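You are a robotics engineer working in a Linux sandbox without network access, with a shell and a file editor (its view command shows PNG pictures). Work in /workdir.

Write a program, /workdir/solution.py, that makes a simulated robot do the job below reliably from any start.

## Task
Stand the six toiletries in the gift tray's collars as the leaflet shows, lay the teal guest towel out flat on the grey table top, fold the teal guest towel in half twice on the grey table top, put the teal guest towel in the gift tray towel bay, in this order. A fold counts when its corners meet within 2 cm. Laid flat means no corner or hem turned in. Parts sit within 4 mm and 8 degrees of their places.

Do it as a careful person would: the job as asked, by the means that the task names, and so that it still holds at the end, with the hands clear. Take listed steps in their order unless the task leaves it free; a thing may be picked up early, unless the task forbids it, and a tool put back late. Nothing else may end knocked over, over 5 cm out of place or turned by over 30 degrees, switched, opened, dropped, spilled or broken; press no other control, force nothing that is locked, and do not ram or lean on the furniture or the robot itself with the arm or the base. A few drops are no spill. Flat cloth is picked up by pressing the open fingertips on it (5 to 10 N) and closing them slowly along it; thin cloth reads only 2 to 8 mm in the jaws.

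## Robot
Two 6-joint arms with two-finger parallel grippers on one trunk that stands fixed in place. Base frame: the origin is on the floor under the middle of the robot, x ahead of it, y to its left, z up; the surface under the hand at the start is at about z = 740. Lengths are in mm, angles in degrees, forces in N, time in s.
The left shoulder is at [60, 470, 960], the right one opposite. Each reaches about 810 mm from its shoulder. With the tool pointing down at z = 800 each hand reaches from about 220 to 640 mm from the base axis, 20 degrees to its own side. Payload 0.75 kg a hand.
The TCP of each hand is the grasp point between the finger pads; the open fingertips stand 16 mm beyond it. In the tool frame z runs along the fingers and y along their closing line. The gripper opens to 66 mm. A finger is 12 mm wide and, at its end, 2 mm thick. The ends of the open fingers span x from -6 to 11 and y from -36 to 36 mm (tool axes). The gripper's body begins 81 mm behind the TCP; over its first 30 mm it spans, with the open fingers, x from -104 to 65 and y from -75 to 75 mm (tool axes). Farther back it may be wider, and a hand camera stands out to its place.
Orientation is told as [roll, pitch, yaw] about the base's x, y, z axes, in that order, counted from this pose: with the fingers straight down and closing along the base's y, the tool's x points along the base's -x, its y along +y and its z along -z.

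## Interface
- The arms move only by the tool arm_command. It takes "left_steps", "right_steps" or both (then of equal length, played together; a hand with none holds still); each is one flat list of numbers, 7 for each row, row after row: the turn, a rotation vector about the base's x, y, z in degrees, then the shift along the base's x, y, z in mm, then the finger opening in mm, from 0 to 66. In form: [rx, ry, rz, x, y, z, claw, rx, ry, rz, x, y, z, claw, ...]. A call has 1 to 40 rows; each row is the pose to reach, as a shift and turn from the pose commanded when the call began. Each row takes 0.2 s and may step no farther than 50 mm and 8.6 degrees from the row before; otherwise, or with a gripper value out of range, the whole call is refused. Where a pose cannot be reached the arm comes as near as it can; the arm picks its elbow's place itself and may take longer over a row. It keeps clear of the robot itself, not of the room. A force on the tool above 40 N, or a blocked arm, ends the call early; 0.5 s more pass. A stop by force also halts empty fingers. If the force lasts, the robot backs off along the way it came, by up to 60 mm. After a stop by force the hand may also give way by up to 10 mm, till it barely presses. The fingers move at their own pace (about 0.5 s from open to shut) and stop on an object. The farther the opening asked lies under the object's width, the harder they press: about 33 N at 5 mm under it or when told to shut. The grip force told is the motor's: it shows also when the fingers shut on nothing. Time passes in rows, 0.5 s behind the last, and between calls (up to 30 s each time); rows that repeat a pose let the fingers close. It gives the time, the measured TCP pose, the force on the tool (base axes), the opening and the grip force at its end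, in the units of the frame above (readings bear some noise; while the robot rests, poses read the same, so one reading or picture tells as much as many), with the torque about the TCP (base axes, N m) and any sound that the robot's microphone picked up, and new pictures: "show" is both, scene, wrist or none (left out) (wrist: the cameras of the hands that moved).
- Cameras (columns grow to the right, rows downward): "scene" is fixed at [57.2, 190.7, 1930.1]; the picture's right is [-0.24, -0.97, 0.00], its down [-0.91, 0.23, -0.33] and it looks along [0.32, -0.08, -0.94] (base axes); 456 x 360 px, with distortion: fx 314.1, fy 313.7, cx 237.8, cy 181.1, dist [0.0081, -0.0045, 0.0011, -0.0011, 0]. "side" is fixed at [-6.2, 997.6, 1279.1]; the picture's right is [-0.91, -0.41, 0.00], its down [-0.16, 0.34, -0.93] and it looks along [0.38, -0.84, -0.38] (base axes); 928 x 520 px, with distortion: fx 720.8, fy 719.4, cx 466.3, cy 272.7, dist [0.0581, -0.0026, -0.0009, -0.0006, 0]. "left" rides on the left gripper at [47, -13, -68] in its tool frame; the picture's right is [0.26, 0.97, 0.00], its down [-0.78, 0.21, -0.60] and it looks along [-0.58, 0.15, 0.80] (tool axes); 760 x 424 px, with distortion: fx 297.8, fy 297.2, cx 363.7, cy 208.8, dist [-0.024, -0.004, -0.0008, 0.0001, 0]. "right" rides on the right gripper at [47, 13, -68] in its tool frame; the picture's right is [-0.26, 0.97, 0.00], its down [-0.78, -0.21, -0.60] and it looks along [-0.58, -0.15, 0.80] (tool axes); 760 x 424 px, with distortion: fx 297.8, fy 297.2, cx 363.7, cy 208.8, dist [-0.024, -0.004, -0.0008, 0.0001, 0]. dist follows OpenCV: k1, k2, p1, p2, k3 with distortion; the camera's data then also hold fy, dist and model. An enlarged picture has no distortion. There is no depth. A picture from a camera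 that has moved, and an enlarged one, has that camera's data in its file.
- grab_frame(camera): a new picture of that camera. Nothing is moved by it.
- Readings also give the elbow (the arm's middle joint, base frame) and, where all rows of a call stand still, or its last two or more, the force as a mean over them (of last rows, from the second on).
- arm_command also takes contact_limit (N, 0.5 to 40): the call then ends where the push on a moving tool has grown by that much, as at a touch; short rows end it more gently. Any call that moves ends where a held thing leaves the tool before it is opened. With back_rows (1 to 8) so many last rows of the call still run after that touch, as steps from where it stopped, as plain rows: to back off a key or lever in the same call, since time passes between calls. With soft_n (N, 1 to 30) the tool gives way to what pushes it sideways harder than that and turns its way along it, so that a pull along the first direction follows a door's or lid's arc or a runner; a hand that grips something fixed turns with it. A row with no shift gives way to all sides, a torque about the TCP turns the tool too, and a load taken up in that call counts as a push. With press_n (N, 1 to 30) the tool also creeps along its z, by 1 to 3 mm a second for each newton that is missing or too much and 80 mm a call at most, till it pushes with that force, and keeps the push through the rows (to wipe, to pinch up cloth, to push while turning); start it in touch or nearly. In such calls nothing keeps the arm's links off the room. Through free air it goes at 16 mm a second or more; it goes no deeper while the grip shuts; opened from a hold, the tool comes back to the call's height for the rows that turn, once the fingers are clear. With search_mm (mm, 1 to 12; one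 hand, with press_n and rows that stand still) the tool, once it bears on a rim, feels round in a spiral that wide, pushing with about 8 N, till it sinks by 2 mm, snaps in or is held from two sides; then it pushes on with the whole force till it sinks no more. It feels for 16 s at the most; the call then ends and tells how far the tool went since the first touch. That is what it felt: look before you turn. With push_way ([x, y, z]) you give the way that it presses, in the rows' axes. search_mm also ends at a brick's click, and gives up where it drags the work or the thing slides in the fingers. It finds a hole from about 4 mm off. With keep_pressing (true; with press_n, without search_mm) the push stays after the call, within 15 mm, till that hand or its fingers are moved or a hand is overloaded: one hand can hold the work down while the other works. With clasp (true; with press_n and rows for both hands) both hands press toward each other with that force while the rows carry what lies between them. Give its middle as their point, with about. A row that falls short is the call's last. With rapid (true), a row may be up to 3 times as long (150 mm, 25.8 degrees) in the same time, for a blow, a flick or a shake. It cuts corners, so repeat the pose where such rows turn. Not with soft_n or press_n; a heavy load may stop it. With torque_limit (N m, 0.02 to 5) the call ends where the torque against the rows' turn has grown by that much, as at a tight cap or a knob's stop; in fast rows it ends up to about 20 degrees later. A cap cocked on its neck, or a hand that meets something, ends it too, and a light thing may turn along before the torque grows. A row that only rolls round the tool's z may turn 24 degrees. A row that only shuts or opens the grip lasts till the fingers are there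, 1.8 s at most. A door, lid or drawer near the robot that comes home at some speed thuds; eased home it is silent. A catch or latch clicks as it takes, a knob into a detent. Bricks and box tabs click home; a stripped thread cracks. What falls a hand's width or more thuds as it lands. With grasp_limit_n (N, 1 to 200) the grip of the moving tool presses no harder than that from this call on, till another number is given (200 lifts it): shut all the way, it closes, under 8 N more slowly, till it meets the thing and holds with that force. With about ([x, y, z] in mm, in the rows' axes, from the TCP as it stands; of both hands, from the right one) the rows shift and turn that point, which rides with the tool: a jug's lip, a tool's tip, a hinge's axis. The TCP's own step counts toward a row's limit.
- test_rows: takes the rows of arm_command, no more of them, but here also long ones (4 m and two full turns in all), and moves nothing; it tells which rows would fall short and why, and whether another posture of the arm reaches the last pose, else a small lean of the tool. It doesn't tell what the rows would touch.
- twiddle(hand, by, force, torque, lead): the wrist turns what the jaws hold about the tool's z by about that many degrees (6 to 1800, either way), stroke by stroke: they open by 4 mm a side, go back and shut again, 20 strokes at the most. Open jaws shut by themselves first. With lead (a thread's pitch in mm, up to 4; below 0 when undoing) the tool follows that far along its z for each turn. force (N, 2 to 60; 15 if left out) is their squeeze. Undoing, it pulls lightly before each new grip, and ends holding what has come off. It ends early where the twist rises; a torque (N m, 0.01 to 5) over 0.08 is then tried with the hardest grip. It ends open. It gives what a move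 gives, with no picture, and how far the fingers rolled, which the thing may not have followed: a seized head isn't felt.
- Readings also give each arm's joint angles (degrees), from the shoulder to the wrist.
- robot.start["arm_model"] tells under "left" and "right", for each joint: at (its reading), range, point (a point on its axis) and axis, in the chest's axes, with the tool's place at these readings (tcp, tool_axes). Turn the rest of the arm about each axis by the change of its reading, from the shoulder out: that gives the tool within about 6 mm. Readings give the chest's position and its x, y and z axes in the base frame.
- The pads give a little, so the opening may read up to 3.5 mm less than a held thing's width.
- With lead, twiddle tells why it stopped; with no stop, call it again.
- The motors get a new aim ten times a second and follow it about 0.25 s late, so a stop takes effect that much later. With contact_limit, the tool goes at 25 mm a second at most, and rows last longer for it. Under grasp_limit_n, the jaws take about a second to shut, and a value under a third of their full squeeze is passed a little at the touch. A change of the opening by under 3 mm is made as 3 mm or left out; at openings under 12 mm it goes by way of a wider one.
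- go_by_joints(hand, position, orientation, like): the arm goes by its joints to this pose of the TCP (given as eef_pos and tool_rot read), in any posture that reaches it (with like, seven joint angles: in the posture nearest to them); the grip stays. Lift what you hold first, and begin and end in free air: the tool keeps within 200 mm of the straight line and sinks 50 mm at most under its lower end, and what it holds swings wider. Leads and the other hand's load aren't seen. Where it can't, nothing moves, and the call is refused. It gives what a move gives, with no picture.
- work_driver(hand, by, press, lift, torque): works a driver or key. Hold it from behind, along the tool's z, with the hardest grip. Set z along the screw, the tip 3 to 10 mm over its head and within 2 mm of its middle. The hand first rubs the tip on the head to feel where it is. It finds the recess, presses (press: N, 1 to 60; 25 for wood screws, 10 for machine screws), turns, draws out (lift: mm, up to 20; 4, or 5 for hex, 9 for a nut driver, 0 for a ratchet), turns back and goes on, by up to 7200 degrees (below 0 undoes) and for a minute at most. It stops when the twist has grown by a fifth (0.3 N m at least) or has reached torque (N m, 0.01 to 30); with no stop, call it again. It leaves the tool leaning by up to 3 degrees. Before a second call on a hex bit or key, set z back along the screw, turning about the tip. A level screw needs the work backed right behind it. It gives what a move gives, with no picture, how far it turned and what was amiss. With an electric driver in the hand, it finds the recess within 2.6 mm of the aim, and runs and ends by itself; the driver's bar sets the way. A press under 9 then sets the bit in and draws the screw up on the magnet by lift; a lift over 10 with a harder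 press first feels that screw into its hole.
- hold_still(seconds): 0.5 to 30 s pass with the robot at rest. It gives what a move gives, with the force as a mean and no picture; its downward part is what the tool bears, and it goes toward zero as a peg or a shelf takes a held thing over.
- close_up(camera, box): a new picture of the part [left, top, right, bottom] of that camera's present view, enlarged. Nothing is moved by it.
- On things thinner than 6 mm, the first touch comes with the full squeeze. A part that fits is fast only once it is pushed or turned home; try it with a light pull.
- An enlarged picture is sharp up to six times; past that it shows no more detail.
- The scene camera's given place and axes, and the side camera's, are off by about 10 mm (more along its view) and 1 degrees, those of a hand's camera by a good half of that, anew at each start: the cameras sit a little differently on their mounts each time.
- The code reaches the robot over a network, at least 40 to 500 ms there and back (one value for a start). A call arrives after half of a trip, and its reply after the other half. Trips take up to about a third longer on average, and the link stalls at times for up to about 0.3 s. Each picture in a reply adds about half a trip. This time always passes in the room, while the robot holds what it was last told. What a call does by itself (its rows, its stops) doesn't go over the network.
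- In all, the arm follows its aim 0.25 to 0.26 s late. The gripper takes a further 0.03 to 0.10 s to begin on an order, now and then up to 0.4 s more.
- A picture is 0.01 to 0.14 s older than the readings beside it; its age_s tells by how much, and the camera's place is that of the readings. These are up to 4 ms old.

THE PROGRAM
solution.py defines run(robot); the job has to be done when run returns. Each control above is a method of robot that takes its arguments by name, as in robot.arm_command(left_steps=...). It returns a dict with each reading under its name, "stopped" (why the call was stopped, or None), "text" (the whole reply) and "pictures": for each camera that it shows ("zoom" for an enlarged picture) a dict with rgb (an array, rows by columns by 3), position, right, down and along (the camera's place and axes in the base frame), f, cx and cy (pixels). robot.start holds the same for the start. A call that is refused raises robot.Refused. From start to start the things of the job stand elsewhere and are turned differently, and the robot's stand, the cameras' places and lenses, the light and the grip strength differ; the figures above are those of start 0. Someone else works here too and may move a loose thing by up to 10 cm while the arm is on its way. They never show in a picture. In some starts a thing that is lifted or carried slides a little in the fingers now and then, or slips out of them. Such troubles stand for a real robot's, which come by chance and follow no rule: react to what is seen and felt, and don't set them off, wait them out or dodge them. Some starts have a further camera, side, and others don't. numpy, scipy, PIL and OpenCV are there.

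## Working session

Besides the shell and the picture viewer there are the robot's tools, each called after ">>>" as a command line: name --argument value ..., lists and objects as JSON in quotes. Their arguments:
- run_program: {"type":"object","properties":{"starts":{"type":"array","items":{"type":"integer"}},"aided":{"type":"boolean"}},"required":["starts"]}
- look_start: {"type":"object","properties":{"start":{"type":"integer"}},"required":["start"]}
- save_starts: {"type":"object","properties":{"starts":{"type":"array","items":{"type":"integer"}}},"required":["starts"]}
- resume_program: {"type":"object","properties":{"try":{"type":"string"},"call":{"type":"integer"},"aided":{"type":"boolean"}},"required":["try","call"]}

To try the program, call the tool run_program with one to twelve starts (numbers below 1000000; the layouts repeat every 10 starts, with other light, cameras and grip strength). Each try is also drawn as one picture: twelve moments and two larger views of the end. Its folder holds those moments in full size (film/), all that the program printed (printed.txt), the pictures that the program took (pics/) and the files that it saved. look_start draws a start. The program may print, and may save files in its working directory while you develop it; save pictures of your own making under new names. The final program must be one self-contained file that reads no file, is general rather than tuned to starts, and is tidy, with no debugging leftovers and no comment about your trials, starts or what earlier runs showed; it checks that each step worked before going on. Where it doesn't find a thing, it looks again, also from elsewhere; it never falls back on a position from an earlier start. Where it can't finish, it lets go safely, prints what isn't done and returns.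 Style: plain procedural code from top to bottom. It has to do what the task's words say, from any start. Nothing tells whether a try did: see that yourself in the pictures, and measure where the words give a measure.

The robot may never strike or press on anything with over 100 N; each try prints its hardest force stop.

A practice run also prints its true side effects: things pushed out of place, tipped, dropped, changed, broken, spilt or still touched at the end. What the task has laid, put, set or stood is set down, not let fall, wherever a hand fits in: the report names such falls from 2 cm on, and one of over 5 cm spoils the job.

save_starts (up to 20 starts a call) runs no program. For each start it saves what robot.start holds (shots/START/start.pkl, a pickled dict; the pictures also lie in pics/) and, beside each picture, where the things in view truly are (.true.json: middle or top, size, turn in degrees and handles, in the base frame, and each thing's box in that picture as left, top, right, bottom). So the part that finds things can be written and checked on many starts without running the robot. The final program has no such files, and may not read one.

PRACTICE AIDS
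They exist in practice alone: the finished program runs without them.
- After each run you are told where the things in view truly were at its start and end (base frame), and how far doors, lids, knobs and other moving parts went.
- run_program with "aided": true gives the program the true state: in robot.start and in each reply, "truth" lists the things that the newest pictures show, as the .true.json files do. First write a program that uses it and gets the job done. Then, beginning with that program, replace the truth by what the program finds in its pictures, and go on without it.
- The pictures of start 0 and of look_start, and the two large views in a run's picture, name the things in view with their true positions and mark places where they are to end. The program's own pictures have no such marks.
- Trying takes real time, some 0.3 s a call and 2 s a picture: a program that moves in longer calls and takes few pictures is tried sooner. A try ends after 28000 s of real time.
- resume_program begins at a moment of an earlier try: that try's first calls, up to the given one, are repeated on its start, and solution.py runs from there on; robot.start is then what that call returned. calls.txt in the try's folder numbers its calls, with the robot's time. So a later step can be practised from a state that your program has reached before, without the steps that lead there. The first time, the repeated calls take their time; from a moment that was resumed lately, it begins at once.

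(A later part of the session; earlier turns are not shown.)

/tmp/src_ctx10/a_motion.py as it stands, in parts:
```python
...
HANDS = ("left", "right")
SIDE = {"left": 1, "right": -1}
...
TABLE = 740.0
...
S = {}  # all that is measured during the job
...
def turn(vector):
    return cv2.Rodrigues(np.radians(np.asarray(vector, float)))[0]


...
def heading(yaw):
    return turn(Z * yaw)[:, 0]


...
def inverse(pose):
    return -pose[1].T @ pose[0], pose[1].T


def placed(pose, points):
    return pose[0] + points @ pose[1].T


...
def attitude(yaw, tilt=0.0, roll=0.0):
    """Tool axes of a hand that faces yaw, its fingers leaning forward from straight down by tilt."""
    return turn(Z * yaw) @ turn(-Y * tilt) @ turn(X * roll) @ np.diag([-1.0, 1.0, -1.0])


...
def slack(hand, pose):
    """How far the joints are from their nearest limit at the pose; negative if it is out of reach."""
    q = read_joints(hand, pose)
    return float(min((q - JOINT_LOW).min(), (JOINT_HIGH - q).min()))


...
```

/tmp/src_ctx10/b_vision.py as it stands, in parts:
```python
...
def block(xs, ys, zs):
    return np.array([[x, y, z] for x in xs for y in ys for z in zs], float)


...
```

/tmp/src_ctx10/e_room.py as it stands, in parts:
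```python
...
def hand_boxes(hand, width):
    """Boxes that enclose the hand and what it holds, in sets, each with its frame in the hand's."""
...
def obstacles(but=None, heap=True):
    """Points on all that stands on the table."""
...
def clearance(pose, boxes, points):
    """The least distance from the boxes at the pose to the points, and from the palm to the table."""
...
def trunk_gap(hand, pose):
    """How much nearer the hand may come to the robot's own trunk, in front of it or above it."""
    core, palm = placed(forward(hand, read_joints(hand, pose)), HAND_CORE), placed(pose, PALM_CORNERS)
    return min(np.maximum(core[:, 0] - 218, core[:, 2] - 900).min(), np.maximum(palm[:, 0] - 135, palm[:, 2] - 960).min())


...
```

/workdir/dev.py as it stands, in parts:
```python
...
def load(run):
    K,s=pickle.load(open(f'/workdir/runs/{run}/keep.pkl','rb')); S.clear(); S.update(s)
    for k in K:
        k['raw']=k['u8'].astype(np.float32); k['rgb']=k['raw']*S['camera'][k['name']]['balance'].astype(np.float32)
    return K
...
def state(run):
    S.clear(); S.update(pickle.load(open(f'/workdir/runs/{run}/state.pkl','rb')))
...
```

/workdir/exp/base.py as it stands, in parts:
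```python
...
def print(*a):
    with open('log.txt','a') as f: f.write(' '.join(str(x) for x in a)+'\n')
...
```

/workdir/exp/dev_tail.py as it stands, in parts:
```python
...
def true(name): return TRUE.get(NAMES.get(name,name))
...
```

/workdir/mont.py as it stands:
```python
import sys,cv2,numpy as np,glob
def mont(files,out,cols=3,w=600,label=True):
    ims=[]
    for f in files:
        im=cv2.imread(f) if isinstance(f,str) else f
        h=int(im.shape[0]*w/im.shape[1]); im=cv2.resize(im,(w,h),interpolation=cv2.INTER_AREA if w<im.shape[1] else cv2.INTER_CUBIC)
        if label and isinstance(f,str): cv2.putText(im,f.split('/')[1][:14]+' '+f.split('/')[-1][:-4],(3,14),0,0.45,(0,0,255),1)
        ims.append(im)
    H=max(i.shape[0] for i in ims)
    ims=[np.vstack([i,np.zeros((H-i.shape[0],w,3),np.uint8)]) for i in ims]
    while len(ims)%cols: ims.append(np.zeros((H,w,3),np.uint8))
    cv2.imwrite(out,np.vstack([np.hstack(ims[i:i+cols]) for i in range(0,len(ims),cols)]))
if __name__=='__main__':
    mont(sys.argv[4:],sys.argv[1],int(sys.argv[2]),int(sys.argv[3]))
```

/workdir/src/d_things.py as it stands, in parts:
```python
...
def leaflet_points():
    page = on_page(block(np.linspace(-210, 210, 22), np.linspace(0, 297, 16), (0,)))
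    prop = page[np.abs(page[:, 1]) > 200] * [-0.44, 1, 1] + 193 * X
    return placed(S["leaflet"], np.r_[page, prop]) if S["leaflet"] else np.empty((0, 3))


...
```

View /workdir/v/a.png

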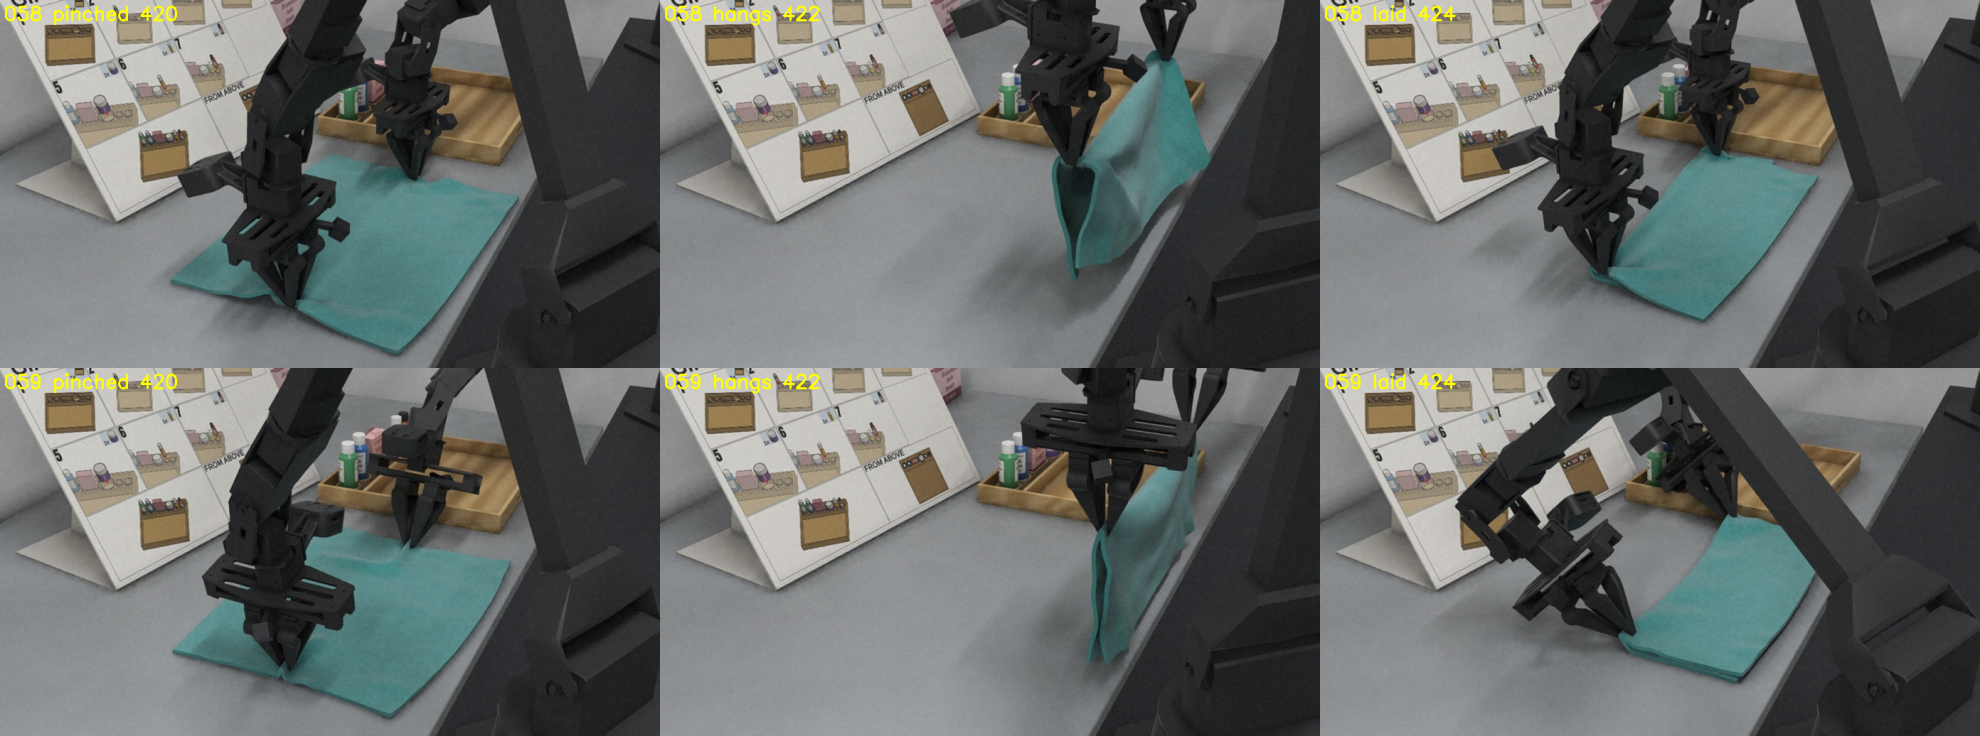

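```bash
cd /workdir; for r in runs/052_start*; do grep -E "===== carry|scooped|landed \[\(\[[0-9., -]*\], [0-9.]*\)\] |RES3" $r/log.txt | grep -A3 "carry" | cut -c1-250; done | head -120
```

```text
===== carry {'bite': np.int64(50), 'height': np.int64(18), 'askew': np.int64(-35)} 0
RES3 none
===== carry {'bite': np.int64(50), 'height': np.int64(22), 'askew': np.int64(-20)} 20
   scooped 8.1 31.0 [-4.  3.] [ 14. -19.] [27. -1.] [775. 743. 748. 760.]
   landed [([270.0, -35.0, 767.0], 7.2)] [[243, -39, 785], [243, -65, 747], [233, -50, 746], [242, -65, 773]]
RES3 {'bite': np.int64(50), 'height': np.int64(22), 'askew': np.int64(-20)} 20 35.0 [-4.  4.] [  6. -25.] [ 24. -17.] -> 19.0 [-8. 16.] [-9. -3.] [-8. 13.] [ -1. -16.  23.] False
===== carry {'bite': np.int64(42), 'height': np.int64(18), 'askew': np.int64(-35)} 0
   scooped 14.5 25.0 [ 5. -5.] [ 21. -10.] [0. 3.] [780. 755. 761. 758.]
   landed [([276.0, 11.0, 765.0], 8.1)] [[230, 2, 788], [262, -32, 757], [238, -12, 765], [253, -8, 791]]
RES3 {'bite': np.int64(42), 'height': np.int64(18), 'askew': np.int64(-35)} 0 31.0 [11.  3.] [ 28. -13.] [7. 1.] -> 56.0 [-30.  33.] [-16.  19.] [-42.  37.] [-13.9 -12.   24. ] False
===== carry {'bite': np.int64(50), 'height': np.int64(13), 'askew': np.int64(-20)} 0
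   scooped 9.9 27.0 [-9. -5.] [  7. -10.] [-18.  -1.] [780. 758. 769. 777.]
   landed [([333.0, -20.0, 765.0], 8.6)] [[300, -7, 799], [314, -19, 779], [306, -18, 790], [324, -19, 799]]
RES3 {'bite': np.int64(50), 'height': np.int64(13), 'askew': np.int64(-20)} 0 34.0 [-4.  7.] [15.  0.] [-15.  17.] -> 34.0 [-7. 13.] [19.  5.] [-9. 25.] [-16.4  -9.   19. ] False
===== carry {'bite': np.int64(42), 'height': np.int64(13), 'askew': np.int64(-20)} 20
   scooped 8.6 21.0 [-6.  5.] [15.  8.] [-5. 12.] [768. 762. 767. 771.]
   landed [([332.0, -19.0, 764.0], 8.3)] [[288, -13, 777], [297, -36, 776], [287, -22, 776], [308, -17, 787]]
RES3 {'bite': np.int64(42), 'height': np.int64(13), 'askew': np.int64(-20)} 20 34.0 [-7. 13.] [19.  5.] [-9. 25.] -> 39.0 [-7. 20.] [16. 14.] [-7. 38.] [-10.4  -3.   19. ] False
===== carry {'bite': np.int64(50), 'height': np.int64(13), 'askew': np.int64(-20)} 20
   scooped 9.3 29.0 [-14.  21.] [ 8. 14.] [-6. 28.] [761. 750. 756. 765.]
   landed [([332.0, -20.0, 764.0], 8.0)] [[286, -10, 761], [295, -36, 775], [283, -24, 758], [303, -22, 778]]
RES3 {'bite': np.int64(50), 'height': np.int64(13), 'askew': np.int64(-20)} 20 39.0 [-7. 20.] [16. 14.] [-7. 38.] -> 43.0 [-1. 29.] [19. 22.] [ 1. 43.] [-9.4 -7.  20. ] False
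===== carry {'bite': np.int64(50), 'height': np.int64(18), 'askew': np.int64(-20)} 0
   scooped 7.7 31.0 [-1. 23.] [20. 18.] [ 1. 31.] [758. 759. 753. 755.]
   landed [([330.0, -20.0, 761.0], 7.4)] [[309, 223, 743], [282, -24, 774], [282, -14, 762], [302, -18, 769]]
RES3 {'bite': np.int64(50), 'height': np.int64(18), 'askew': np.int64(-20)} 0 43.0 [-1. 29.] [19. 22.] [ 1. 43.] -> 271.0 [ 1. 21.] [24. 21.] [ 29. 269.] [-5.4 33.  18. ] False
===== carry {'bite': np.int64(42), 'height': np.int64(13), 'askew': np.int64(-20)} 20
   scooped 8.6 26.0 [-2. -4.] [  6. -13.] [-15.   2.] [771. 746. 761. 775.]
   landed [([280.0, -34.0, 766.0], 8.2)] [[255, -16, 780], [268, -35, 762], [264, -32, 777], [270, -35, 796]]
RES3 {'bite': np.int64(42), 'height': np.int64(13), 'askew': np.int64(-20)} 20 27.0 [6. 9.] [17.  1.] [-8. 11.] -> 28.0 [-4.  2.] [  5. -10.] [-17.   7.] [ -9.6 -13.   23. ] False
===== carry {'bite': np.int64(50), 'height': np.int64(22), 'askew': np.int64(-20)} 0
   scooped 12.7 23.0 [ -5. -11.] [ 17. -13.] [-6. -9.] [782. 742. 754. 760.]
   landed [([269.0, -34.0, 764.0], 10.3)] [[235, -21, 794], [246, -42, 759], [236, -42, 775], [259, -36, 782]]
RES3 {'bite': np.int64(50), 'height': np.int64(22), 'askew': np.int64(-20)} 0 34.0 [1. 0.] [28. -5.] [ 0. 14.] -> 41.0 [-10.   7.] [25.  9.] [-9. 32.] [-16. -11.  20.] False
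===== carry {'bite': np.int64(50), 'height': np.int64(13), 'askew': np.int64(-20)} 0
   scooped 10.3 27.0 [-13.   0.] [10.  2.] [-17.   7.] [771. 763. 775. 770.]
   landed [([269.0, -34.0, 765.0], 8.1)] [[238, -24, 781], [255, -34, 781], [241, -27, 791], [267, -32, 790]]
RES3 {'bite': np.int64(50), 'height': np.int64(13), 'askew': np.int64(-20)} 0 41.0 [-10.   7.] [25.  9.] [-9. 32.] -> 42.0 [-9. 10.] [25. 13.] [-7. 40.] [-9. -6. 20.] False
===== carry {'bite': np.int64(50), 'height': np.int64(22), 'askew': np.int64(-35)} 0
   scooped 9.8 31.0 [ 1. 15.] [-2. 12.] [-4. 31.] [787. 750. 763. 773.]
   landed [([271.0, -34.0, 767.0], 9.0)] [[225, -28, 799], [238, -65, 771], [235, -45, 780], [228, -40, 793]]
RES3 {'bite': np.int64(50), 'height': np.int64(22), 'askew': np.int64(-35)} 0 10.0 [ 7. -2.] [4. 1.] [-1.  4.] -> 23.0 [-1.  2.] [-8.  4.] [-20.  12.] [-14. -19.  23.] False
===== carry {'bite': np.int64(50), 'height': np.int64(13), 'askew': np.int64(-20)} 0
   scooped 11.5 36.0 [-19. -15.] [-26.  -9.] [-31.  18.] [791. 748. 784. 786.]
   landed [([270.0, -34.0, 766.0], 10.0)] [[224, -12, 793], [265, -38, 765], [245, -36, 804], [237, -28, 802]]
RES3 {'bite': np.int64(50), 'height': np.int64(13), 'askew': np.int64(-20)} 0 23.0 [-1.  2.] [-8.  4.] [-20.  12.] -> 33.0 [-5. -1.] [-10.   2.] [-27.  19.] [ -7. -44.  24.] False
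===== carry {'bite': np.int64(42), 'height': np.int64(22), 'askew': np.int64(-20)} 0
   scooped 11.0 31.0 [-6. -1.] [-12.   5.] [-28.  14.] [765. 752. 772. 770.]
   landed [([287.0, -458.0, 766.0], 10.5)] [[231, -469, 778], [267, -474, 776], [259, -474, 795], [250, -471, 790]]
RES3 {'bite': np.int64(42), 'height': np.int64(22), 'askew': np.int64(-20)} 0 33.0 [-5. -1.] [-10.   2.] [-27.  19.] -> 36.0 [-4.  0.] [-10.   1.] [-34.  11.] [ -4.  -17.5  25.6] True
===== carry {'bite': np.int64(50), 'height': np.int64(18), 'askew': np.int64(-35)} 0
   scooped 10.4 23.0 [ 7. -2.] [ 3. -5.] [-14. -12.] [786. 743. 750. 756.]
   landed [([282.0, -35.0, 766.0], 9.3)] [[252, -20, 805], [264, -43, 754], [268, -31, 769], [265, -31, 775]]
RES3 {'bite': np.int64(50), 'height': np.int64(18), 'askew': np.int64(-35)} 0 16.0 [9. 4.] [6. 3.] [-5. 12.] -> 18.0 [12. -5.] [10. -4.] [-1.  8.] [-18.8  -6.   18. ] False
===== carry {'bite': np.int64(50), 'height': np.int64(13), 'askew': np.int64(-35)} 0
   scooped 8.7 36.0 [4. 7.] [-4.  9.] [ 2. 36.] [794. 743. 753. 777.]
   landed [([282.0, -34.0, 763.0], 8.2)] [[238, -17, 799], [255, -64, 748], [247, -47, 768], [241, -42, 795]]
RES3 {'bite': np.int64(50), 'height': np.int64(13), 'askew': np.int64(-35)} 0 18.0 [12. -5.] [10. -4.] [-1.  8.] -> 21.0 [18. -2.] [17.  3.] [ 8. 16.] [-22.8 -12.   19. ] False
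===== carry {'bite': np.int64(50), 'height': np.int64(22), 'askew': np.int64(-35)} 20
   scooped 9.9 17.0 [17.  1.] [16.  7.] [ 7. 15.] [770. 747. 763. 766.]
   landed [([281.0, -36.0, 765.0], 8.7)] [[227, -33, 775], [237, -67, 751], [244, -50, 782], [242, -42, 782]]
RES3 {'bite': np.int64(50), 'height': np.int64(22), 'askew': np.int64(-35)} 20 21.0 [18. -2.] [17.  3.] [ 8. 16.] -> 34.0 [22. -7.] [21.  6.] [ 8. 24.] [-17.8  -2.   18. ] False
===== carry {'bite': np.int64(50), 'height': np.int64(22), 'askew': np.int64(-35)} 0
   scooped 9.6 20.0 [16.  6.] [11. 15.] [ 3. 20.] [758. 743. 760. 758.]
   landed [([282.0, -35.0, 763.0], 7.4)] [[241, -24, 766], [238, -53, 751], [253, -39, 776], [249, -30, 769]]
RES3 {'bite': np.int64(50), 'height': np.int64(22), 'askew': np.int64(-35)} 0 34.0 [22. -7.] [21.  6.] [ 8. 24.] -> 40.0 [ 24. -12.] [24.  6.] [14. 27.] [-3.8  4.  18. ] False
===== carry {'bite': np.int64(50), 'height': np.int64(22), 'askew': np.int64(-20)} 0
   scooped 11.4 25.0 [16. 16.] [12. 19.] [-2. 25.] [759. 743. 754. 770.]
   landed [([329.0, -513.0, 770.0], 10.3)] [[296, -511, 778], [308, -543, 770], [317, -517, 778], [311, -509, 791]]
RES3 {'bite': np.int64(50), 'height': np.int64(22), 'askew': np.int64(-20)} 0 40.0 [ 24. -12.] [24.  6.] [14. 27.] -> 49.0 [ 33. -19.] [26. 10.] [11. 25.] [-2.6 -4.8 21.6] True
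```

```bash
cd /workdir; grep -n "def leaflet_points" -A12 src/d_things.py; cat > t51.py <<'E'
exec(open('dev.py').read())
im=[]
for s in (10,11,12,13,14,15,16,17,18,29):
    try: state(f'052_start{s}')
    except Exception as e:
        print(s,'nostate'); continue
    P=leaflet_points(); low=P[P[:,2]<TABLE+8]; 
    loc=placed(inverse(S['leaflet']),low); e=loc[loc[:,0]<loc[:,0].min()+3]; ends=placed(S['leaflet'],e[[e[:,1].argmin(),e[:,1].argmax()]])
    print(s%10,'tray',S['tray'][0][:2].round(),'edge',round(S['table edge']),'foot',ends[:,:2].round().tolist(),'place',S.get('place'))
E
python3 t51.py; grep -h "truly, at the start" -r runs/052_start15/printed.txt | head -2; python3 - <<'E'
import json,glob
for s in range(10):
    seen={}
    for f in glob.glob(f'/workdir/shots/{s}/pics/*.true.json'):
        d=json.load(open(f))
        for t in d if isinstance(d,list) else d['things']: seen[t['name']]=t
    print(s,[(n,t.get('centre') or t.get('top'),t.get('yaw'),t.get('size')) for n,t in seen.items() if 'leaflet' in n or 'table' in n or not any(k in n for k in('bath','soap','gel','balm','butter','towel','tray'))])
E
```

```text
15:def leaflet_points():
16-    page = on_page(block(np.linspace(-210, 210, 22), np.linspace(0, 297, 16), (0,)))
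17-    prop = page[np.abs(page[:, 1]) > 200] * [-0.44, 1, 1] + 193 * X
18-    return placed(S["leaflet"], np.r_[page, prop]) if S["leaflet"] else np.empty((0, 3))
19-
20-
21-def search_leaflet(views):
22-    """The pose of the leaflet's foot, found by the pattern of its drawings; None if no view shows it."""
23-    spots = block(np.arange(-195, 196, 15), np.arange(10, 280, 15), (0,))[:, :2]
24-    drawn = (np.linalg.norm((spots[:, None] - DRAWINGS) / [36, 26], axis=2) < 1).any(1)
25-    points, pattern = on_page(spots), np.where(drawn, 1 / drawn.sum(), -1.5 / (~drawn).sum())
26-    inks = [np.where(behind_fingers(view) | hull_mask(view, tray_points(8)), np.float32(0),
27-                     np.clip(tint(view["rgb"], WOOD + 5, 1.0) * 25 - 0.5, 0, 1)) for view in views]
0 tray [ 354. -413.] edge 172 foot [[548.0, -344.0], [592.0, 74.0]] place (np.float64(100.0), np.float64(230.0))
1 tray [ 409. -262.] edge 225 foot [[596.0, -203.0], [654.0, 213.0]] place (np.float64(145.0), np.float64(236.9045835560836))
2 tray [ 372. -409.] edge 184 foot [[653.0, -405.0], [667.0, 15.0]] place (np.float64(100.0), np.float64(230.0))
3 tray [ 363. -315.] edge 177 foot [[692.0, -365.0], [678.0, 55.0]] place (np.float64(100.0), np.float64(230.0))
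4 tray [ 366. -412.] edge 182 foot [[538.0, -415.0], [552.0, 5.0]] place None
15 nostate
6 tray [ 468. -313.] edge 280 foot [[722.0, -250.0], [708.0, 170.0]] place (np.float64(115.0), np.float64(292.3521562744756))
7 tray [ 415. -361.] edge 229 foot [[721.0, -254.0], [619.0, 154.0]] place (np.float64(100.0), np.float64(240.5933235969672))
8 tray [ 370. -464.] edge 183 foot [[666.0, -322.0], [594.0, 92.0]] place (np.float64(100.0), np.float64(230.0))
9 tray [ 412. -463.] edge 230 foot [[727.0, -365.0], [713.0, 55.0]] place (np.float64(100.0), np.float64(241.80072707945283))
0 [('grey table top', [528.0, -100.0, 740.0], 90.0, [1380.0, 700.0]), ('gift set leaflet', [665.0, -140.0, 873.0], -96.0, [420.0, 193.0, 265.0]), ('folded orange t-shirt', [368.0, 1032.0, 750.0], -91.0, [189.0, 229.0, 21.0])]
1 [('grey table top', [578.0, 50.0, 740.0], 90.0, [1380.0, 700.0])]
2 [('grey table top', [528.0, -100.0, 740.0], 90.0, [1380.0, 700.0])]
3 [('grey table top', [528.0, 0.0, 740.0], 90.0, [1380.0, 700.0])]
4 [('grey table top', [528.0, -100.0, 740.0], 90.0, [1380.0, 700.0]), ('gift set leaflet', [630.0, -201.0, 873.0], -92.0, [420.0, 193.0, 265.0])]
5 [('grey table top', [528.0, 0.0, 740.0], 90.0, [1380.0, 700.0]), ('gift set leaflet', [632.0, -94.0, 873.0], -86.0, [420.0, 193.0, 265.0])]
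6 [('grey table top', [628.0, 0.0, 740.0], 90.0, [1380.0, 700.0])]
7 [('grey table top', [578.0, -50.0, 740.0], 90.0, [1380.0, 700.0]), ('gift set leaflet', [747.0, -27.0, 873.0], -77.0, [420.0, 193.0, 265.0])]
8 [('grey table top', [528.0, -150.0, 740.0], 90.0, [1380.0, 700.0]), ('gift set leaflet', [708.0, -93.0, 873.0], -81.0, [420.0, 193.0, 265.0])]
9 [('grey table top', [578.0, -150.0, 740.0], 90.0, [1380.0, 700.0])]
```

```bash
cd /workdir; cat > t52.py <<'E'
exec(open('dev.py').read())
import itertools
def layout(l):
    state(f'052_start{ {0:10,1:11,2:12,3:13,4:24,5:13,6:16,7:17,8:18,9:29}[l]}')
    if l==5: S['leaflet']=(np.array([632,-94,740.])-96.5*heading(4),turn(Z*4))
    S['heap']=np.empty((0,3)); S['held']={}
def margin(hand,pose,pts,w=36):
    m=slack(hand,pose)-4
    if m>0: m=min(m,trunk_gap(hand,pose))
    if m>0: m=min(m,clearance(pose,hand_boxes(None,w),pts)-10)
    return m
if __name__=='__main__':
  for l in range(10):
    layout(l); pts=obstacles(); low=pts[pts[:,2]<TABLE+40]
    for sign in (1,-1):
        res=[]
        for yaw,x,y in block(np.arange(-20,21,10),np.arange(335,470,15),np.arange(20,150,15)):
            way=sign*heading(yaw); across=heading(yaw+90); c=np.array([x,y,TABLE])
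            loc=(low-c)@np.array([way,across]).T
            if ((loc[:,0]>-170)&(loc[:,0]<25)&(np.abs(loc[:,1])<190)).any(): continue
            if min((c+a*way+b*across)[0] for a in(-145,10) for b in(-178,178))<S['table edge']+5: continue
            leans=[]
            for h in HANDS[::-1]:
                best=(0,0)
                for lean in (70,60,50,40,30):
                    z=max(14,75*np.sin(np.radians(lean))-97*np.cos(np.radians(lean))+16)
                    ok=[t for t in (0,10,-10,20,30) if margin(h,(c+SIDE[h]*158*across+z*Z,turn(np.cross(Z,way)*lean)@attitude(yaw-SIDE[h]*90,t)),pts)>0]
                    if ok: best=(lean,ok[0]); break
                leans.append(best)
                if not best[0]: break
            if len(leans)==2: res.append((min(a for a,_ in leans)+sum(a for a,_ in leans)/10-sum(abs(t) for _,t in leans)/10-abs(yaw)/10,int(yaw),int(x),int(y),leans))
        print(l,sign,[r[1:] for r in sorted(res,reverse=True)[:3]])
E
time python3 t52.py
```

```text
0 1 [(0, 335, 50, [(50, 10), (70, 10)]), (0, 335, 35, [(50, 10), (70, 10)]), (0, 335, 20, [(50, 0), (50, 0)])]
0 -1 [(-10, 425, 140, [(60, 0), (70, 0)]), (-10, 425, 125, [(60, 0), (70, 0)]), (-10, 425, 110, [(60, 0), (70, 0)])]
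1 1 [(-20, 440, 140, [(30, 10), (0, 0)]), (-20, 440, 125, [(30, 10), (0, 0)]), (-20, 440, 110, [(30, 10), (0, 0)])]
1 -1 [(0, 440, 140, [(70, 0), (70, 0)]), (0, 440, 125, [(70, 0), (70, 0)]), (0, 425, 140, [(70, 0), (70, 0)])]
2 1 [(0, 335, 50, [(50, 10), (70, 10)]), (0, 335, 35, [(50, 10), (70, 10)]), (0, 335, 20, [(50, 0), (50, 0)])]
2 -1 [(0, 455, 140, [(70, 0), (70, 0)]), (0, 455, 125, [(70, 0), (70, 0)]), (0, 455, 110, [(70, 0), (70, 0)])]
3 1 [(0, 350, 50, [(40, 0), (60, 0)]), (0, 335, 65, [(40, 0), (70, 10)]), (0, 335, 50, [(40, 0), (70, 10)])]
3 -1 [(0, 455, 140, [(70, 0), (70, 0)]), (0, 455, 125, [(70, 0), (70, 0)]), (0, 455, 110, [(70, 0), (70, 0)])]
4 1 [(0, 335, 50, [(50, 10), (70, 10)]), (0, 335, 35, [(50, 10), (70, 10)]), (0, 350, 20, [(50, 10), (50, 0)])]
4 -1 [(-10, 395, 125, [(40, -10), (70, 0)]), (-10, 395, 110, [(40, -10), (70, 0)]), (0, 380, 80, [(40, -10), (40, 0)])]
5 1 [(0, 350, 80, [(40, 10), (70, 10)]), (0, 335, 140, [(40, 20), (70, 0)]), (0, 335, 110, [(40, 10), (70, 10)])]
5 -1 [(0, 350, 140, [(30, 0), (30, 0)]), (0, 350, 125, [(30, 0), (30, 0)]), (0, 350, 110, [(30, 0), (30, 0)])]
6 1 []
6 -1 [(0, 455, 140, [(70, 0), (70, 0)]), (0, 455, 125, [(70, 0), (70, 0)]), (0, 455, 110, [(70, 0), (70, 0)])]
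7 1 [(0, 380, 50, [(40, 10), (50, 0)]), (0, 395, 35, [(40, 10), (40, 0)]), (0, 380, 95, [(40, 20), (50, 0)])]
7 -1 [(0, 440, 140, [(70, 0), (70, 0)]), (0, 440, 125, [(70, 0), (70, 0)]), (0, 440, 110, [(70, 0), (70, 0)])]
8 1 [(0, 335, 50, [(50, 10), (70, 10)]), (0, 335, 35, [(50, 10), (70, 10)]), (0, 350, 35, [(50, 10), (50, 0)])]
8 -1 [(10, 425, 65, [(70, 0), (50, 0)]), (10, 425, 50, [(70, 0), (50, 0)]), (10, 425, 35, [(70, 0), (50, 0)])]
9 1 [(0, 395, 20, [(40, 10), (40, 0)]), (0, 380, 95, [(40, 20), (50, 0)]), (0, 380, 80, [(40, 20), (50, 0)])]
9 -1 [(0, 455, 140, [(70, 0), (70, 0)]), (0, 455, 125, [(70, 0), (70, 0)]), (0, 455, 110, [(70, 0), (70, 0)])]
real	0m33.525s
user	0m33.651s
sys	0m0.036s
```

```bash
cd /workdir; cat src/b_vision.py src/c_tray.py
```

```text
# ---------------------------------------------------------------- pictures

FINGERTIPS = 3.8 * X  # the point between the visible ends of the fingers


def camera_pose(picture):
    u, _, v = np.linalg.svd(np.array([picture["right"], picture["down"], picture["along"]], float).T)
    return np.array(picture["position"], float), u @ v


def set_up_cameras(robot):
    S["camera"] = {}
    for name in ("scene",) + HANDS:
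        picture = robot.start["pictures"][name]
        pose = camera_pose(picture)
        if name in HANDS:
            pose = chain(inverse(forward(name, joints_now(name))), pose)
        S["camera"][name] = dict(given=pose, error=np.zeros(6), lens=lens_of(picture), balance=np.ones(3),
                                 fingers=chain(inverse(pose), (FINGERTIPS, np.eye(3))))


def lens_of(picture):
    return dict(focus=np.array([picture["f"], picture.get("fy", picture["f"])]),
                middle=np.array([picture["cx"], picture["cy"]]),
                dist=np.array(picture.get("dist", np.zeros(5)), float),
                size=np.array(picture["rgb"].shape[1::-1]))


def lens_pose(name, q):
    """Where a camera really is; q is what the joints of a hand's camera read."""
    camera = S["camera"][name]
    if name not in HANDS:
        return nudged(camera["given"], camera["error"])
    axes = turn(camera["error"][:3]) @ camera["given"][1]
    return chain(forward(name, q + S["arm"][name]["offsets"]), (FINGERTIPS - axes @ camera["fingers"][0], axes))


def view_of(name, picture):
    camera = S["camera"][name]
    q = joints(name, chain(camera_pose(picture), inverse(camera["given"]))) if name in HANDS else None
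    rgb = cv2.GaussianBlur(picture["rgb"].astype(np.float32), (0, 0), 0.7)
    return dict(lens_of(picture), name=name, q=q, pose=lens_pose(name, q), raw=rgb,
                rgb=rgb * camera["balance"].astype(np.float32), opening=opening(name) if name in HANDS else None)


def look(name, points=None):
    """A new picture; with points, one that is enlarged as far as it can be to show them all."""
    if points is not None:
        lens = S["camera"][name]["lens"]
        pixels = project(dict(lens, pose=lens_pose(name, joints_now(name) if name in HANDS else None)), points)
        low, high = pixels.min(0), pixels.max(0)
        half = lens["size"] / 2 * max(((high - low) / lens["size"]).max(), 1 / 6)
        if (half < 0.45 * lens["size"]).all():
            middle = np.clip((low + high) / 2, half, lens["size"] - half)
            box = [int(round(v)) for v in (*(middle - half), *(middle + half))]
            return view_of(name, S["robot"].close_up(camera=name, box=box)["pictures"]["zoom"])
    return view_of(name, S["robot"].grab_frame(camera=name)["pictures"][name])


def learn_balance(view):
    """Take the grey of the table for the camera's white."""
    pixels = view["raw"][::3, ::3].reshape(-1, 3)
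    bright = pixels.max(1)
    grey = pixels[(bright > 70) & (bright < 245) & (np.ptp(pixels, axis=1) < 0.22 * bright)]
    if len(grey) > 500:
        S["camera"][view["name"]]["balance"] = np.median(grey.mean(1, keepdims=True) / grey, axis=0)
    view["rgb"] = view["raw"] * S["camera"][view["name"]]["balance"].astype(np.float32)


def project(view, points):
    local = (np.asarray(points, float) - view["pose"][0]) @ view["pose"][1]
    flat = local[..., :2] / np.maximum(local[..., 2:], 1.0)
    x, y = flat[..., 0], flat[..., 1]
    k1, k2, p1, p2, k3 = view["dist"]
    r2 = np.minimum(x * x + y * y, 3.0)
    gain = 1 + r2 * (k1 + r2 * (k2 + r2 * k3))
    bent = np.stack([x * gain + 2 * p1 * x * y + p2 * (r2 + 2 * x * x),
                     y * gain + 2 * p2 * x * y + p1 * (r2 + 2 * y * y)], axis=-1)
    return view["middle"] + view["focus"] * bent


def on_level(view, pixels, z):
    """The points at height z that these pixels show."""
    (fx, fy), (cx, cy) = view["focus"], view["middle"]
    flat = cv2.undistortPoints(np.array(pixels, float).reshape(-1, 1, 2).copy(),
                               np.array([[fx, 0, cx], [0, fy, cy], [0, 0, 1]]), view["dist"])[:, 0]
    rays = np.c_[flat, np.ones(len(flat))] @ view["pose"][1].T
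    points = view["pose"][0] + rays * (z - view["pose"][0][2]) / np.minimum(rays[:, 2:], -0.05)
    return points.reshape(np.shape(pixels)[:-1] + (3,))


def scale_at(view, points):
    """Pixels to the mm at these points."""
    return view["focus"][0] / np.maximum(20.0, (points - view["pose"][0]) @ view["pose"][1][:, 2])


def sample(image, pixels):
    """The image's values at rows of pixels; NaN outside it."""
    return cv2.remap(image, pixels.astype(np.float32), None, cv2.INTER_LINEAR,
                     borderMode=cv2.BORDER_CONSTANT, borderValue=(np.nan,) * 3)


def tint(rgb, hue, narrow=1.5):
    """How strongly each pixel shows the hue: 0 for grey and for other hues, 0.5 for a full colour."""
    r, g, b = rgb[..., 0], rgb[..., 1], rgb[..., 2]
    total = r + g + b + 40
    u, v = (r - (g + b) / 2) / total, 0.866 * (g - b) / total
    cos, sin = np.cos(np.radians(hue)), np.sin(np.radians(hue))
    return np.maximum(u * cos + v * sin - narrow * np.abs(v * cos - u * sin), 0).astype(np.float32)


def brightness(rgb):
    return np.log(rgb.mean(-1) + 15).astype(np.float32)


def hull_mask(view, points):
    mask = np.zeros(view["size"][::-1], np.uint8)
    pixels = np.clip(project(view, points), -5000, 5000)
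    cv2.fillConvexPoly(mask, cv2.convexHull(np.round(pixels * 8).astype(np.int32)), 1, shift=3)
    return mask.astype(bool)


def from_above(view, image, low, high, z, cell):
    """The image laid out over the level z from corner low to corner high; rows go along x, columns along y."""
    xs, ys = np.meshgrid(np.arange(low[0], high[0], cell), np.arange(low[1], high[1], cell), indexing="ij")
    return sample(image, project(view, np.dstack([xs, ys, np.full(xs.shape, z)])))


def grown(mask, pixels):
    size = 2 * int(round(pixels)) + 1
    return cv2.dilate(mask.astype(np.uint8), cv2.getStructuringElement(cv2.MORPH_ELLIPSE, (size, size))) > 0


# ---------------------------------------------------------------- fitting a known shape to its edges

def find_edges(view, pose, edges, reach):
    """Look across each edge, up to reach mm either way, for the steepest drop of its image.
    edges is a list of (image, least drop, points, directions along, directions outward)."""
    found = []
    zoom = max(1.0, 0.5 * view["focus"][0] / S["camera"][view["name"]]["lens"]["focus"][0])
    for image, least, points, along, outward in edges:
        if len(points) == 0:
            continue
        world = placed(pose, points)
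        pixels = project(view, world)
        tangent = unit(project(view, placed(pose, points + along)) - pixels)
        normal = tangent[:, ::-1] * [1, -1]
        normal *= np.sign(np.sum((project(view, placed(pose, points + outward)) - pixels) * normal, 1))[:, None]
        scale = scale_at(view, world)
        half = max(2.0 * zoom, reach * np.median(scale))
        offsets = np.arange(-half - 2 * zoom, half + 2.01 * zoom, 0.5 * zoom)
        profile = sample(image, pixels[:, None] + normal[:, None] * offsets[:, None])
        drop = np.nan_to_num(profile[:, :-4] - profile[:, 4:])
        offsets = offsets[2:-2]
        best = (drop * (1 - 0.4 * (offsets / half)**2)).argmax(1)
        rows, inner = np.arange(len(best)), np.clip(best, 2, len(offsets) - 3)
        weights = np.maximum(drop[rows[:, None], inner[:, None] + np.arange(-2, 3)], 0)**2 + 1e-9
        offset = offsets[inner] + 0.5 * zoom * (weights @ np.arange(-2, 3)) / weights.sum(1)
        good = (drop[rows, best] > least) & (best == inner)
        seen = ~np.isnan(profile[:, len(offsets) // 2 + 2])
        found.append((points[good], (pixels + normal * offset[:, None])[good], (normal / scale[:, None])[good],
                      seen[seen]))
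    return [np.concatenate(part) for part in zip(*found)]


def fit_edges(view, guess, outline, reaches, spread, within=0.8):
    """Fit a shape's pose to the picture. outline(pose) gives its edges, spread how far the guess
    may be off (three turns, three shifts). Returns the pose, the share of the visible outline that
    agrees with it, and how firmly the picture fixes each of the six."""
    step, share, firmness = np.zeros(6), 0.0, np.zeros((6, 6))
    for reach in reaches:
        pose = nudged(guess, step)
        points, targets, normals, seen = find_edges(view, pose, outline(pose), reach)
        if len(points) < 10:
            return pose, 0.0, np.zeros((6, 6))
        noise = max(0.4, reach / 3)

        def misfit(s):
            return np.sum((project(view, placed(nudged(guess, s), points)) - targets) * normals, 1) / noise

        for _ in range(6):
            errors = misfit(step)
            slopes = np.stack([(misfit(step + 0.01 * e) - errors) / 0.01 for e in np.eye(6)], 1)
            weights = 1 / (1 + errors**2)**2
            firmness = slopes.T @ (slopes * weights[:, None])
            prior = np.diag(1 / np.square(spread))
            step = step - np.linalg.solve(firmness + prior, slopes.T @ (weights * errors) + prior @ step)
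        share = np.sum(np.abs(misfit(step)) * noise < within) / max(len(seen), 30)
    return nudged(guess, step), share, firmness


def line_edges(a, b, outward, spacing=6.0):
    a, b = np.array(a, float), np.array(b, float)
    count = max(2, int(length(b - a) / spacing))
    points = a + (b - a) * ((np.arange(count) + 0.5) / count)[:, None]
    return points, np.tile(unit(b - a), (count, 1)), np.tile(outward, (count, 1)).astype(float)


def joined(edge_lists):
    return [np.concatenate(part) for part in zip(*edge_lists)]


def ring(radius, z, count=48):
    angles = np.arange(count) * 2 * np.pi / count
    return np.c_[radius * np.cos(angles), radius * np.sin(angles), np.full(count, z)]


def block(xs, ys, zs):
    return np.array([[x, y, z] for x in xs for y in ys for z in zs], float)


def silhouette(view, pose, corners, spacing=2.0):
    """Edges around a convex shape, as the camera sees it."""
    order = cv2.convexHull(project(view, placed(pose, corners)).astype(np.float32), returnPoints=False)[:, 0]
    loop = corners[np.r_[order, order[0]]]
    way = np.r_[0, np.cumsum(np.linalg.norm(np.diff(loop, axis=0), axis=1))]
    marks = np.arange(spacing / 2, way[-1], spacing)
    index = np.searchsorted(way, marks) - 1
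    along = unit(loop[index + 1] - loop[index])
    points = loop[index] + along * (marks - way[index])[:, None]
    return points, along, unit(points - corners.mean(0))


# ---------------------------------------------------------------- the fingers

FINGER_END = np.array([[11.3, 7, -25], [5.1, 0.5, 0], [5.1, 0, 0], [-5.1, 0, 0], [-9.6, 0, -25]])


def finger_edges(width):
    lines = []
    for side in (-1, 1):
        corners = (FINGER_END + Y * width / 2) * [1, side, 1]
        inside = np.array([0, side * (width / 2 + 3), -14])
        for a, b in ((0, 1), (2, 3), (3, 4)):
            lines.append(line_edges(corners[a], corners[b], unit((corners[a] + corners[b]) / 2 - inside), 1.0))
    return joined(lines)


def find_fingers(hand, views):
    """Where the open fingertips are, seen from the hand's camera, and how well the pictures bear it out."""
    light = np.max([brightness(v["rgb"]) - np.percentile(brightness(v["rgb"]), 75) for v in views], axis=0)
    view = dict(views[0], pose=(np.zeros(3), np.eye(3)))
    guess = inverse(S["camera"][hand]["given"])
    points, _, outward = edges = finger_edges(opening(hand))
    steps = np.arange(-18, 19, 1.5)
    shifts = block(steps, steps, steps[::2])[:, None]
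    soft = cv2.GaussianBlur(np.clip(light, -1.2, -0.3), (0, 0), 2)
    contrast = sum(sign * sample(soft, project(view, placed(guess, shifts + (points + sign * 2.5 * outward)[::4])))
                   for sign in (-1, 1))
    guess = placed(guess, shifts[np.nan_to_num(contrast).sum(1).argmax(), 0]), guess[1]
    dark = -np.minimum(light, -0.2).astype(np.float32)
    pose, share, _ = fit_edges(view, guess, lambda _: [(dark, 0.15, *edges)], (4, 2, 1, 1), [0.2] * 3 + [10] * 3)
    return pose, share


def behind_fingers(view):
    """The pixels of a view that the camera's own fingers hide."""
    mask = np.zeros(view["size"][::-1], bool)
    if view["name"] in HANDS:
        end = np.r_[FINGER_END[1:4], FINGER_END[[1, 3]] + 2.8 * (FINGER_END[[0, 4]] - FINGER_END[[1, 3]])]
        end = np.r_[np.r_[end, end[3:] * [1, 0, 1]] + Y * view["opening"] / 2, end[3:] + 27 * Y]
        for side in (-1, 1):
            corners = (end * [1, side, 1])[:, None] + block((-1, 1), (-0.7, 1.5) if side > 0 else (-1.5, 0.7), (1,))
            mask |= hull_mask(view, placed(chain(view["pose"], S["camera"][view["name"]]["fingers"]),
                                           corners.reshape(-1, 3)))
    return mask


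# ---------------------------------------------------------------- the tray

WOOD = 35
TRAY_HALF, TRAY_WALL, TRAY_RIM, TRAY_FLOOR, DIVIDER = 140.0, 6.0, 30.0, 6.0, 66.5
BAY, COLLAR_ROW, COLLAR_RIM, COLLAR_WALL = -35.0, 101.5, 24.5, 3.5
COLLARS = {  # the place along the row, and the half sizes inside
    "shower gel": (112, 15.5), "bath foam": (72, 15.5), "soap": (19, 13.5, 27.5),
    "body butter": (-41, 22.5), "lip balm": (-83.5, 10.5), "bath oil": (-115.5, 12.5)}


def tray_points(margin=0.0):
    half = TRAY_HALF + margin
    return placed(S["tray"], block((-half, half), (-half, half), (0, TRAY_RIM)))


def frame_edges(middle, half_x, half_y, z, sign, spacing):
    """The four sides of a level rectangle, facing outward (sign 1) or inward (sign -1)."""
    corners = middle + np.array([[half_x, half_y, z], [-half_x, half_y, z],
                                 [-half_x, -half_y, z], [half_x, -half_y, z]])
    return joined([line_edges(a, b, sign * np.cross(unit(b - a), Z), spacing)
                   for a, b in zip(corners, np.roll(corners, -1, axis=0))])


def collar_edges(name):
    """Both borders of a collar's bright top."""
    place, *half = COLLARS[name]
    middle, edges = np.array([COLLAR_ROW, place, 0]), []
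    for sign, wider in ((-1, 0), (1, COLLAR_WALL)):
        if len(half) == 2:
            edges.append(frame_edges(middle, half[0] + wider, half[1] + wider, COLLAR_RIM, sign, 3))
        else:
            outward = ring(1, 0, int(2 * half[0]))
            edges.append((middle + ring(half[0] + wider, COLLAR_RIM, int(2 * half[0])), np.cross(outward, Z), sign * outward))
    return joined(edges)


def wall_edges():
    """The inner borders of the walls' bright tops."""
    inside, half_wall = TRAY_HALF - TRAY_WALL, TRAY_WALL / 2
    return joined([frame_edges(X * (a + b) / 2, (b - a) / 2, inside, TRAY_RIM, -1, 5)
                   for a, b in ((-inside, DIVIDER - half_wall), (DIVIDER + half_wall, inside))])


def fit_tray(view, guess, doubt, hidden=False):
    """The tray's pose as this view has it, from a guess that may be off by doubt mm."""
    blind = np.where(behind_fingers(view) | hidden, np.nan, 0).astype(np.float32)
    wood, light = tint(view["rgb"], WOOD, 0.8) + blind, brightness(view["rgb"]) + blind
    box = block((-TRAY_HALF, TRAY_HALF), (-TRAY_HALF, TRAY_HALF), (0, TRAY_RIM))
    tops = joined([wall_edges()] + [collar_edges(name) for name in COLLARS])
    wooden = np.minimum(wood, 0.06)
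    reaches = [r for r in (60, 45, 30, 20, 12, 8, 5, 3) if r <= doubt]
    pose, _, _ = fit_edges(view, guess, lambda pose: [(wooden, 0.02, *silhouette(view, pose, box, 4))],
                           reaches, [doubt / 40] * 3 + [doubt / 2, doubt / 2, doubt / 8])
    return fit_edges(view, pose, lambda pose: [(np.minimum(wood, 0.12), 0.025, *silhouette(view, pose, box, 4)),
                                               (light, 0.06, *tops)], (3, 3, 2, 1.5, 1)[0 if doubt else 2:], [0.5] * 3 + [5] * 3)


def search_tray(view):
    """The pose of the wooden square in the view, but for which side has the collars; None if there is none."""
    low, high, cell = np.array([0, -1000]), np.array([950, 800]), 5.0
    wood = np.nan_to_num(from_above(view, tint(view["rgb"], WOOD), low, high, TABLE + 15, cell)) > 0.04
    offsets = block(np.arange(-250, 251, cell), np.arange(-250, 251, cell), (0,))
    best = (0.3, None)
    for yaw in range(-45, 45, 3):
        out = np.abs(offsets @ turn(Z * yaw)).max(1).reshape(101, 101)
        inner, border = out < TRAY_HALF, (out > TRAY_HALF + 10) & (out < TRAY_HALF + 35)
        score = cv2.filter2D(wood.astype(np.float32), -1, inner / inner.sum() - border / border.sum(),
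                             borderType=cv2.BORDER_CONSTANT)
        if score.max() > best[0]:
            spot = low + cell * np.array(np.unravel_index(score.argmax(), score.shape))
            best = (score.max(), (at(spot, TABLE), turn(Z * yaw)))
    return best[1]


def level_pose(values):
    return at(values, TABLE), turn(Z * values[2])


def as_taken(view, pose):
    """Where a view that was taken before the latest calibration has a true pose."""
    return chain(view["pose"], chain(inverse(lens_pose(view["name"], view["q"])), pose))


def calibrate(sightings):
    """Find the joints' offsets, the cameras' errors and the tray's pose that explain all sightings
    of the tray at once. A sighting is (view, the tray's pose in it, the firmness of that pose)."""
    spread = np.r_[([0.8] * 3 + [2.5] * 3) * 2, [0.6] * 6, [1.0] * 3 + [12] * 3]
    weights = []
    for view, pose, firmness in sightings:
        play = np.diag(np.square([0.15] * 3 + [0.8] * 3))
        if view["name"] == "scene":
            ray = np.r_[0, 0, 0, unit(pose[0] - view["pose"][0])]
            play += np.diag([1.0, 1, 0, 0, 0, 0]) + 100 * np.outer(ray, ray)
        weights.append(np.linalg.cholesky(np.linalg.inv(np.linalg.inv(firmness + 1e-6 * np.eye(6)) + play)).T)

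    def adopt(values):
        for i, hand in enumerate(HANDS):
            S["arm"][hand]["offsets"] = values[6 * i:6 + 6 * i]
            S["camera"][hand]["error"] = values[12 + 3 * i:15 + 3 * i]
        S["camera"]["scene"]["error"] = values[18:24]
        S["tray"] = level_pose(values[24:])

    def misfit(values):
        adopt(values)
        errors = [weight @ step_between(pose, as_taken(view, S["tray"]))
                  for (view, pose, _), weight in zip(sightings, weights)]
        return np.concatenate(errors + [values[:24] / spread])

    start = np.r_[np.zeros(24), S["tray"][0][:2], bearing(S["tray"][1][:, 0])]
    for loss in ("soft_l1", "cauchy"):
        result = least_squares(misfit, start, loss=loss, f_scale=2.0, x_scale=np.r_[spread, 10, 10, 1], max_nfev=15)
        start = result.x
    adopt(result.x)
    return np.abs(result.fun[:6 * len(sightings)]).reshape(-1, 6).max(1)
```

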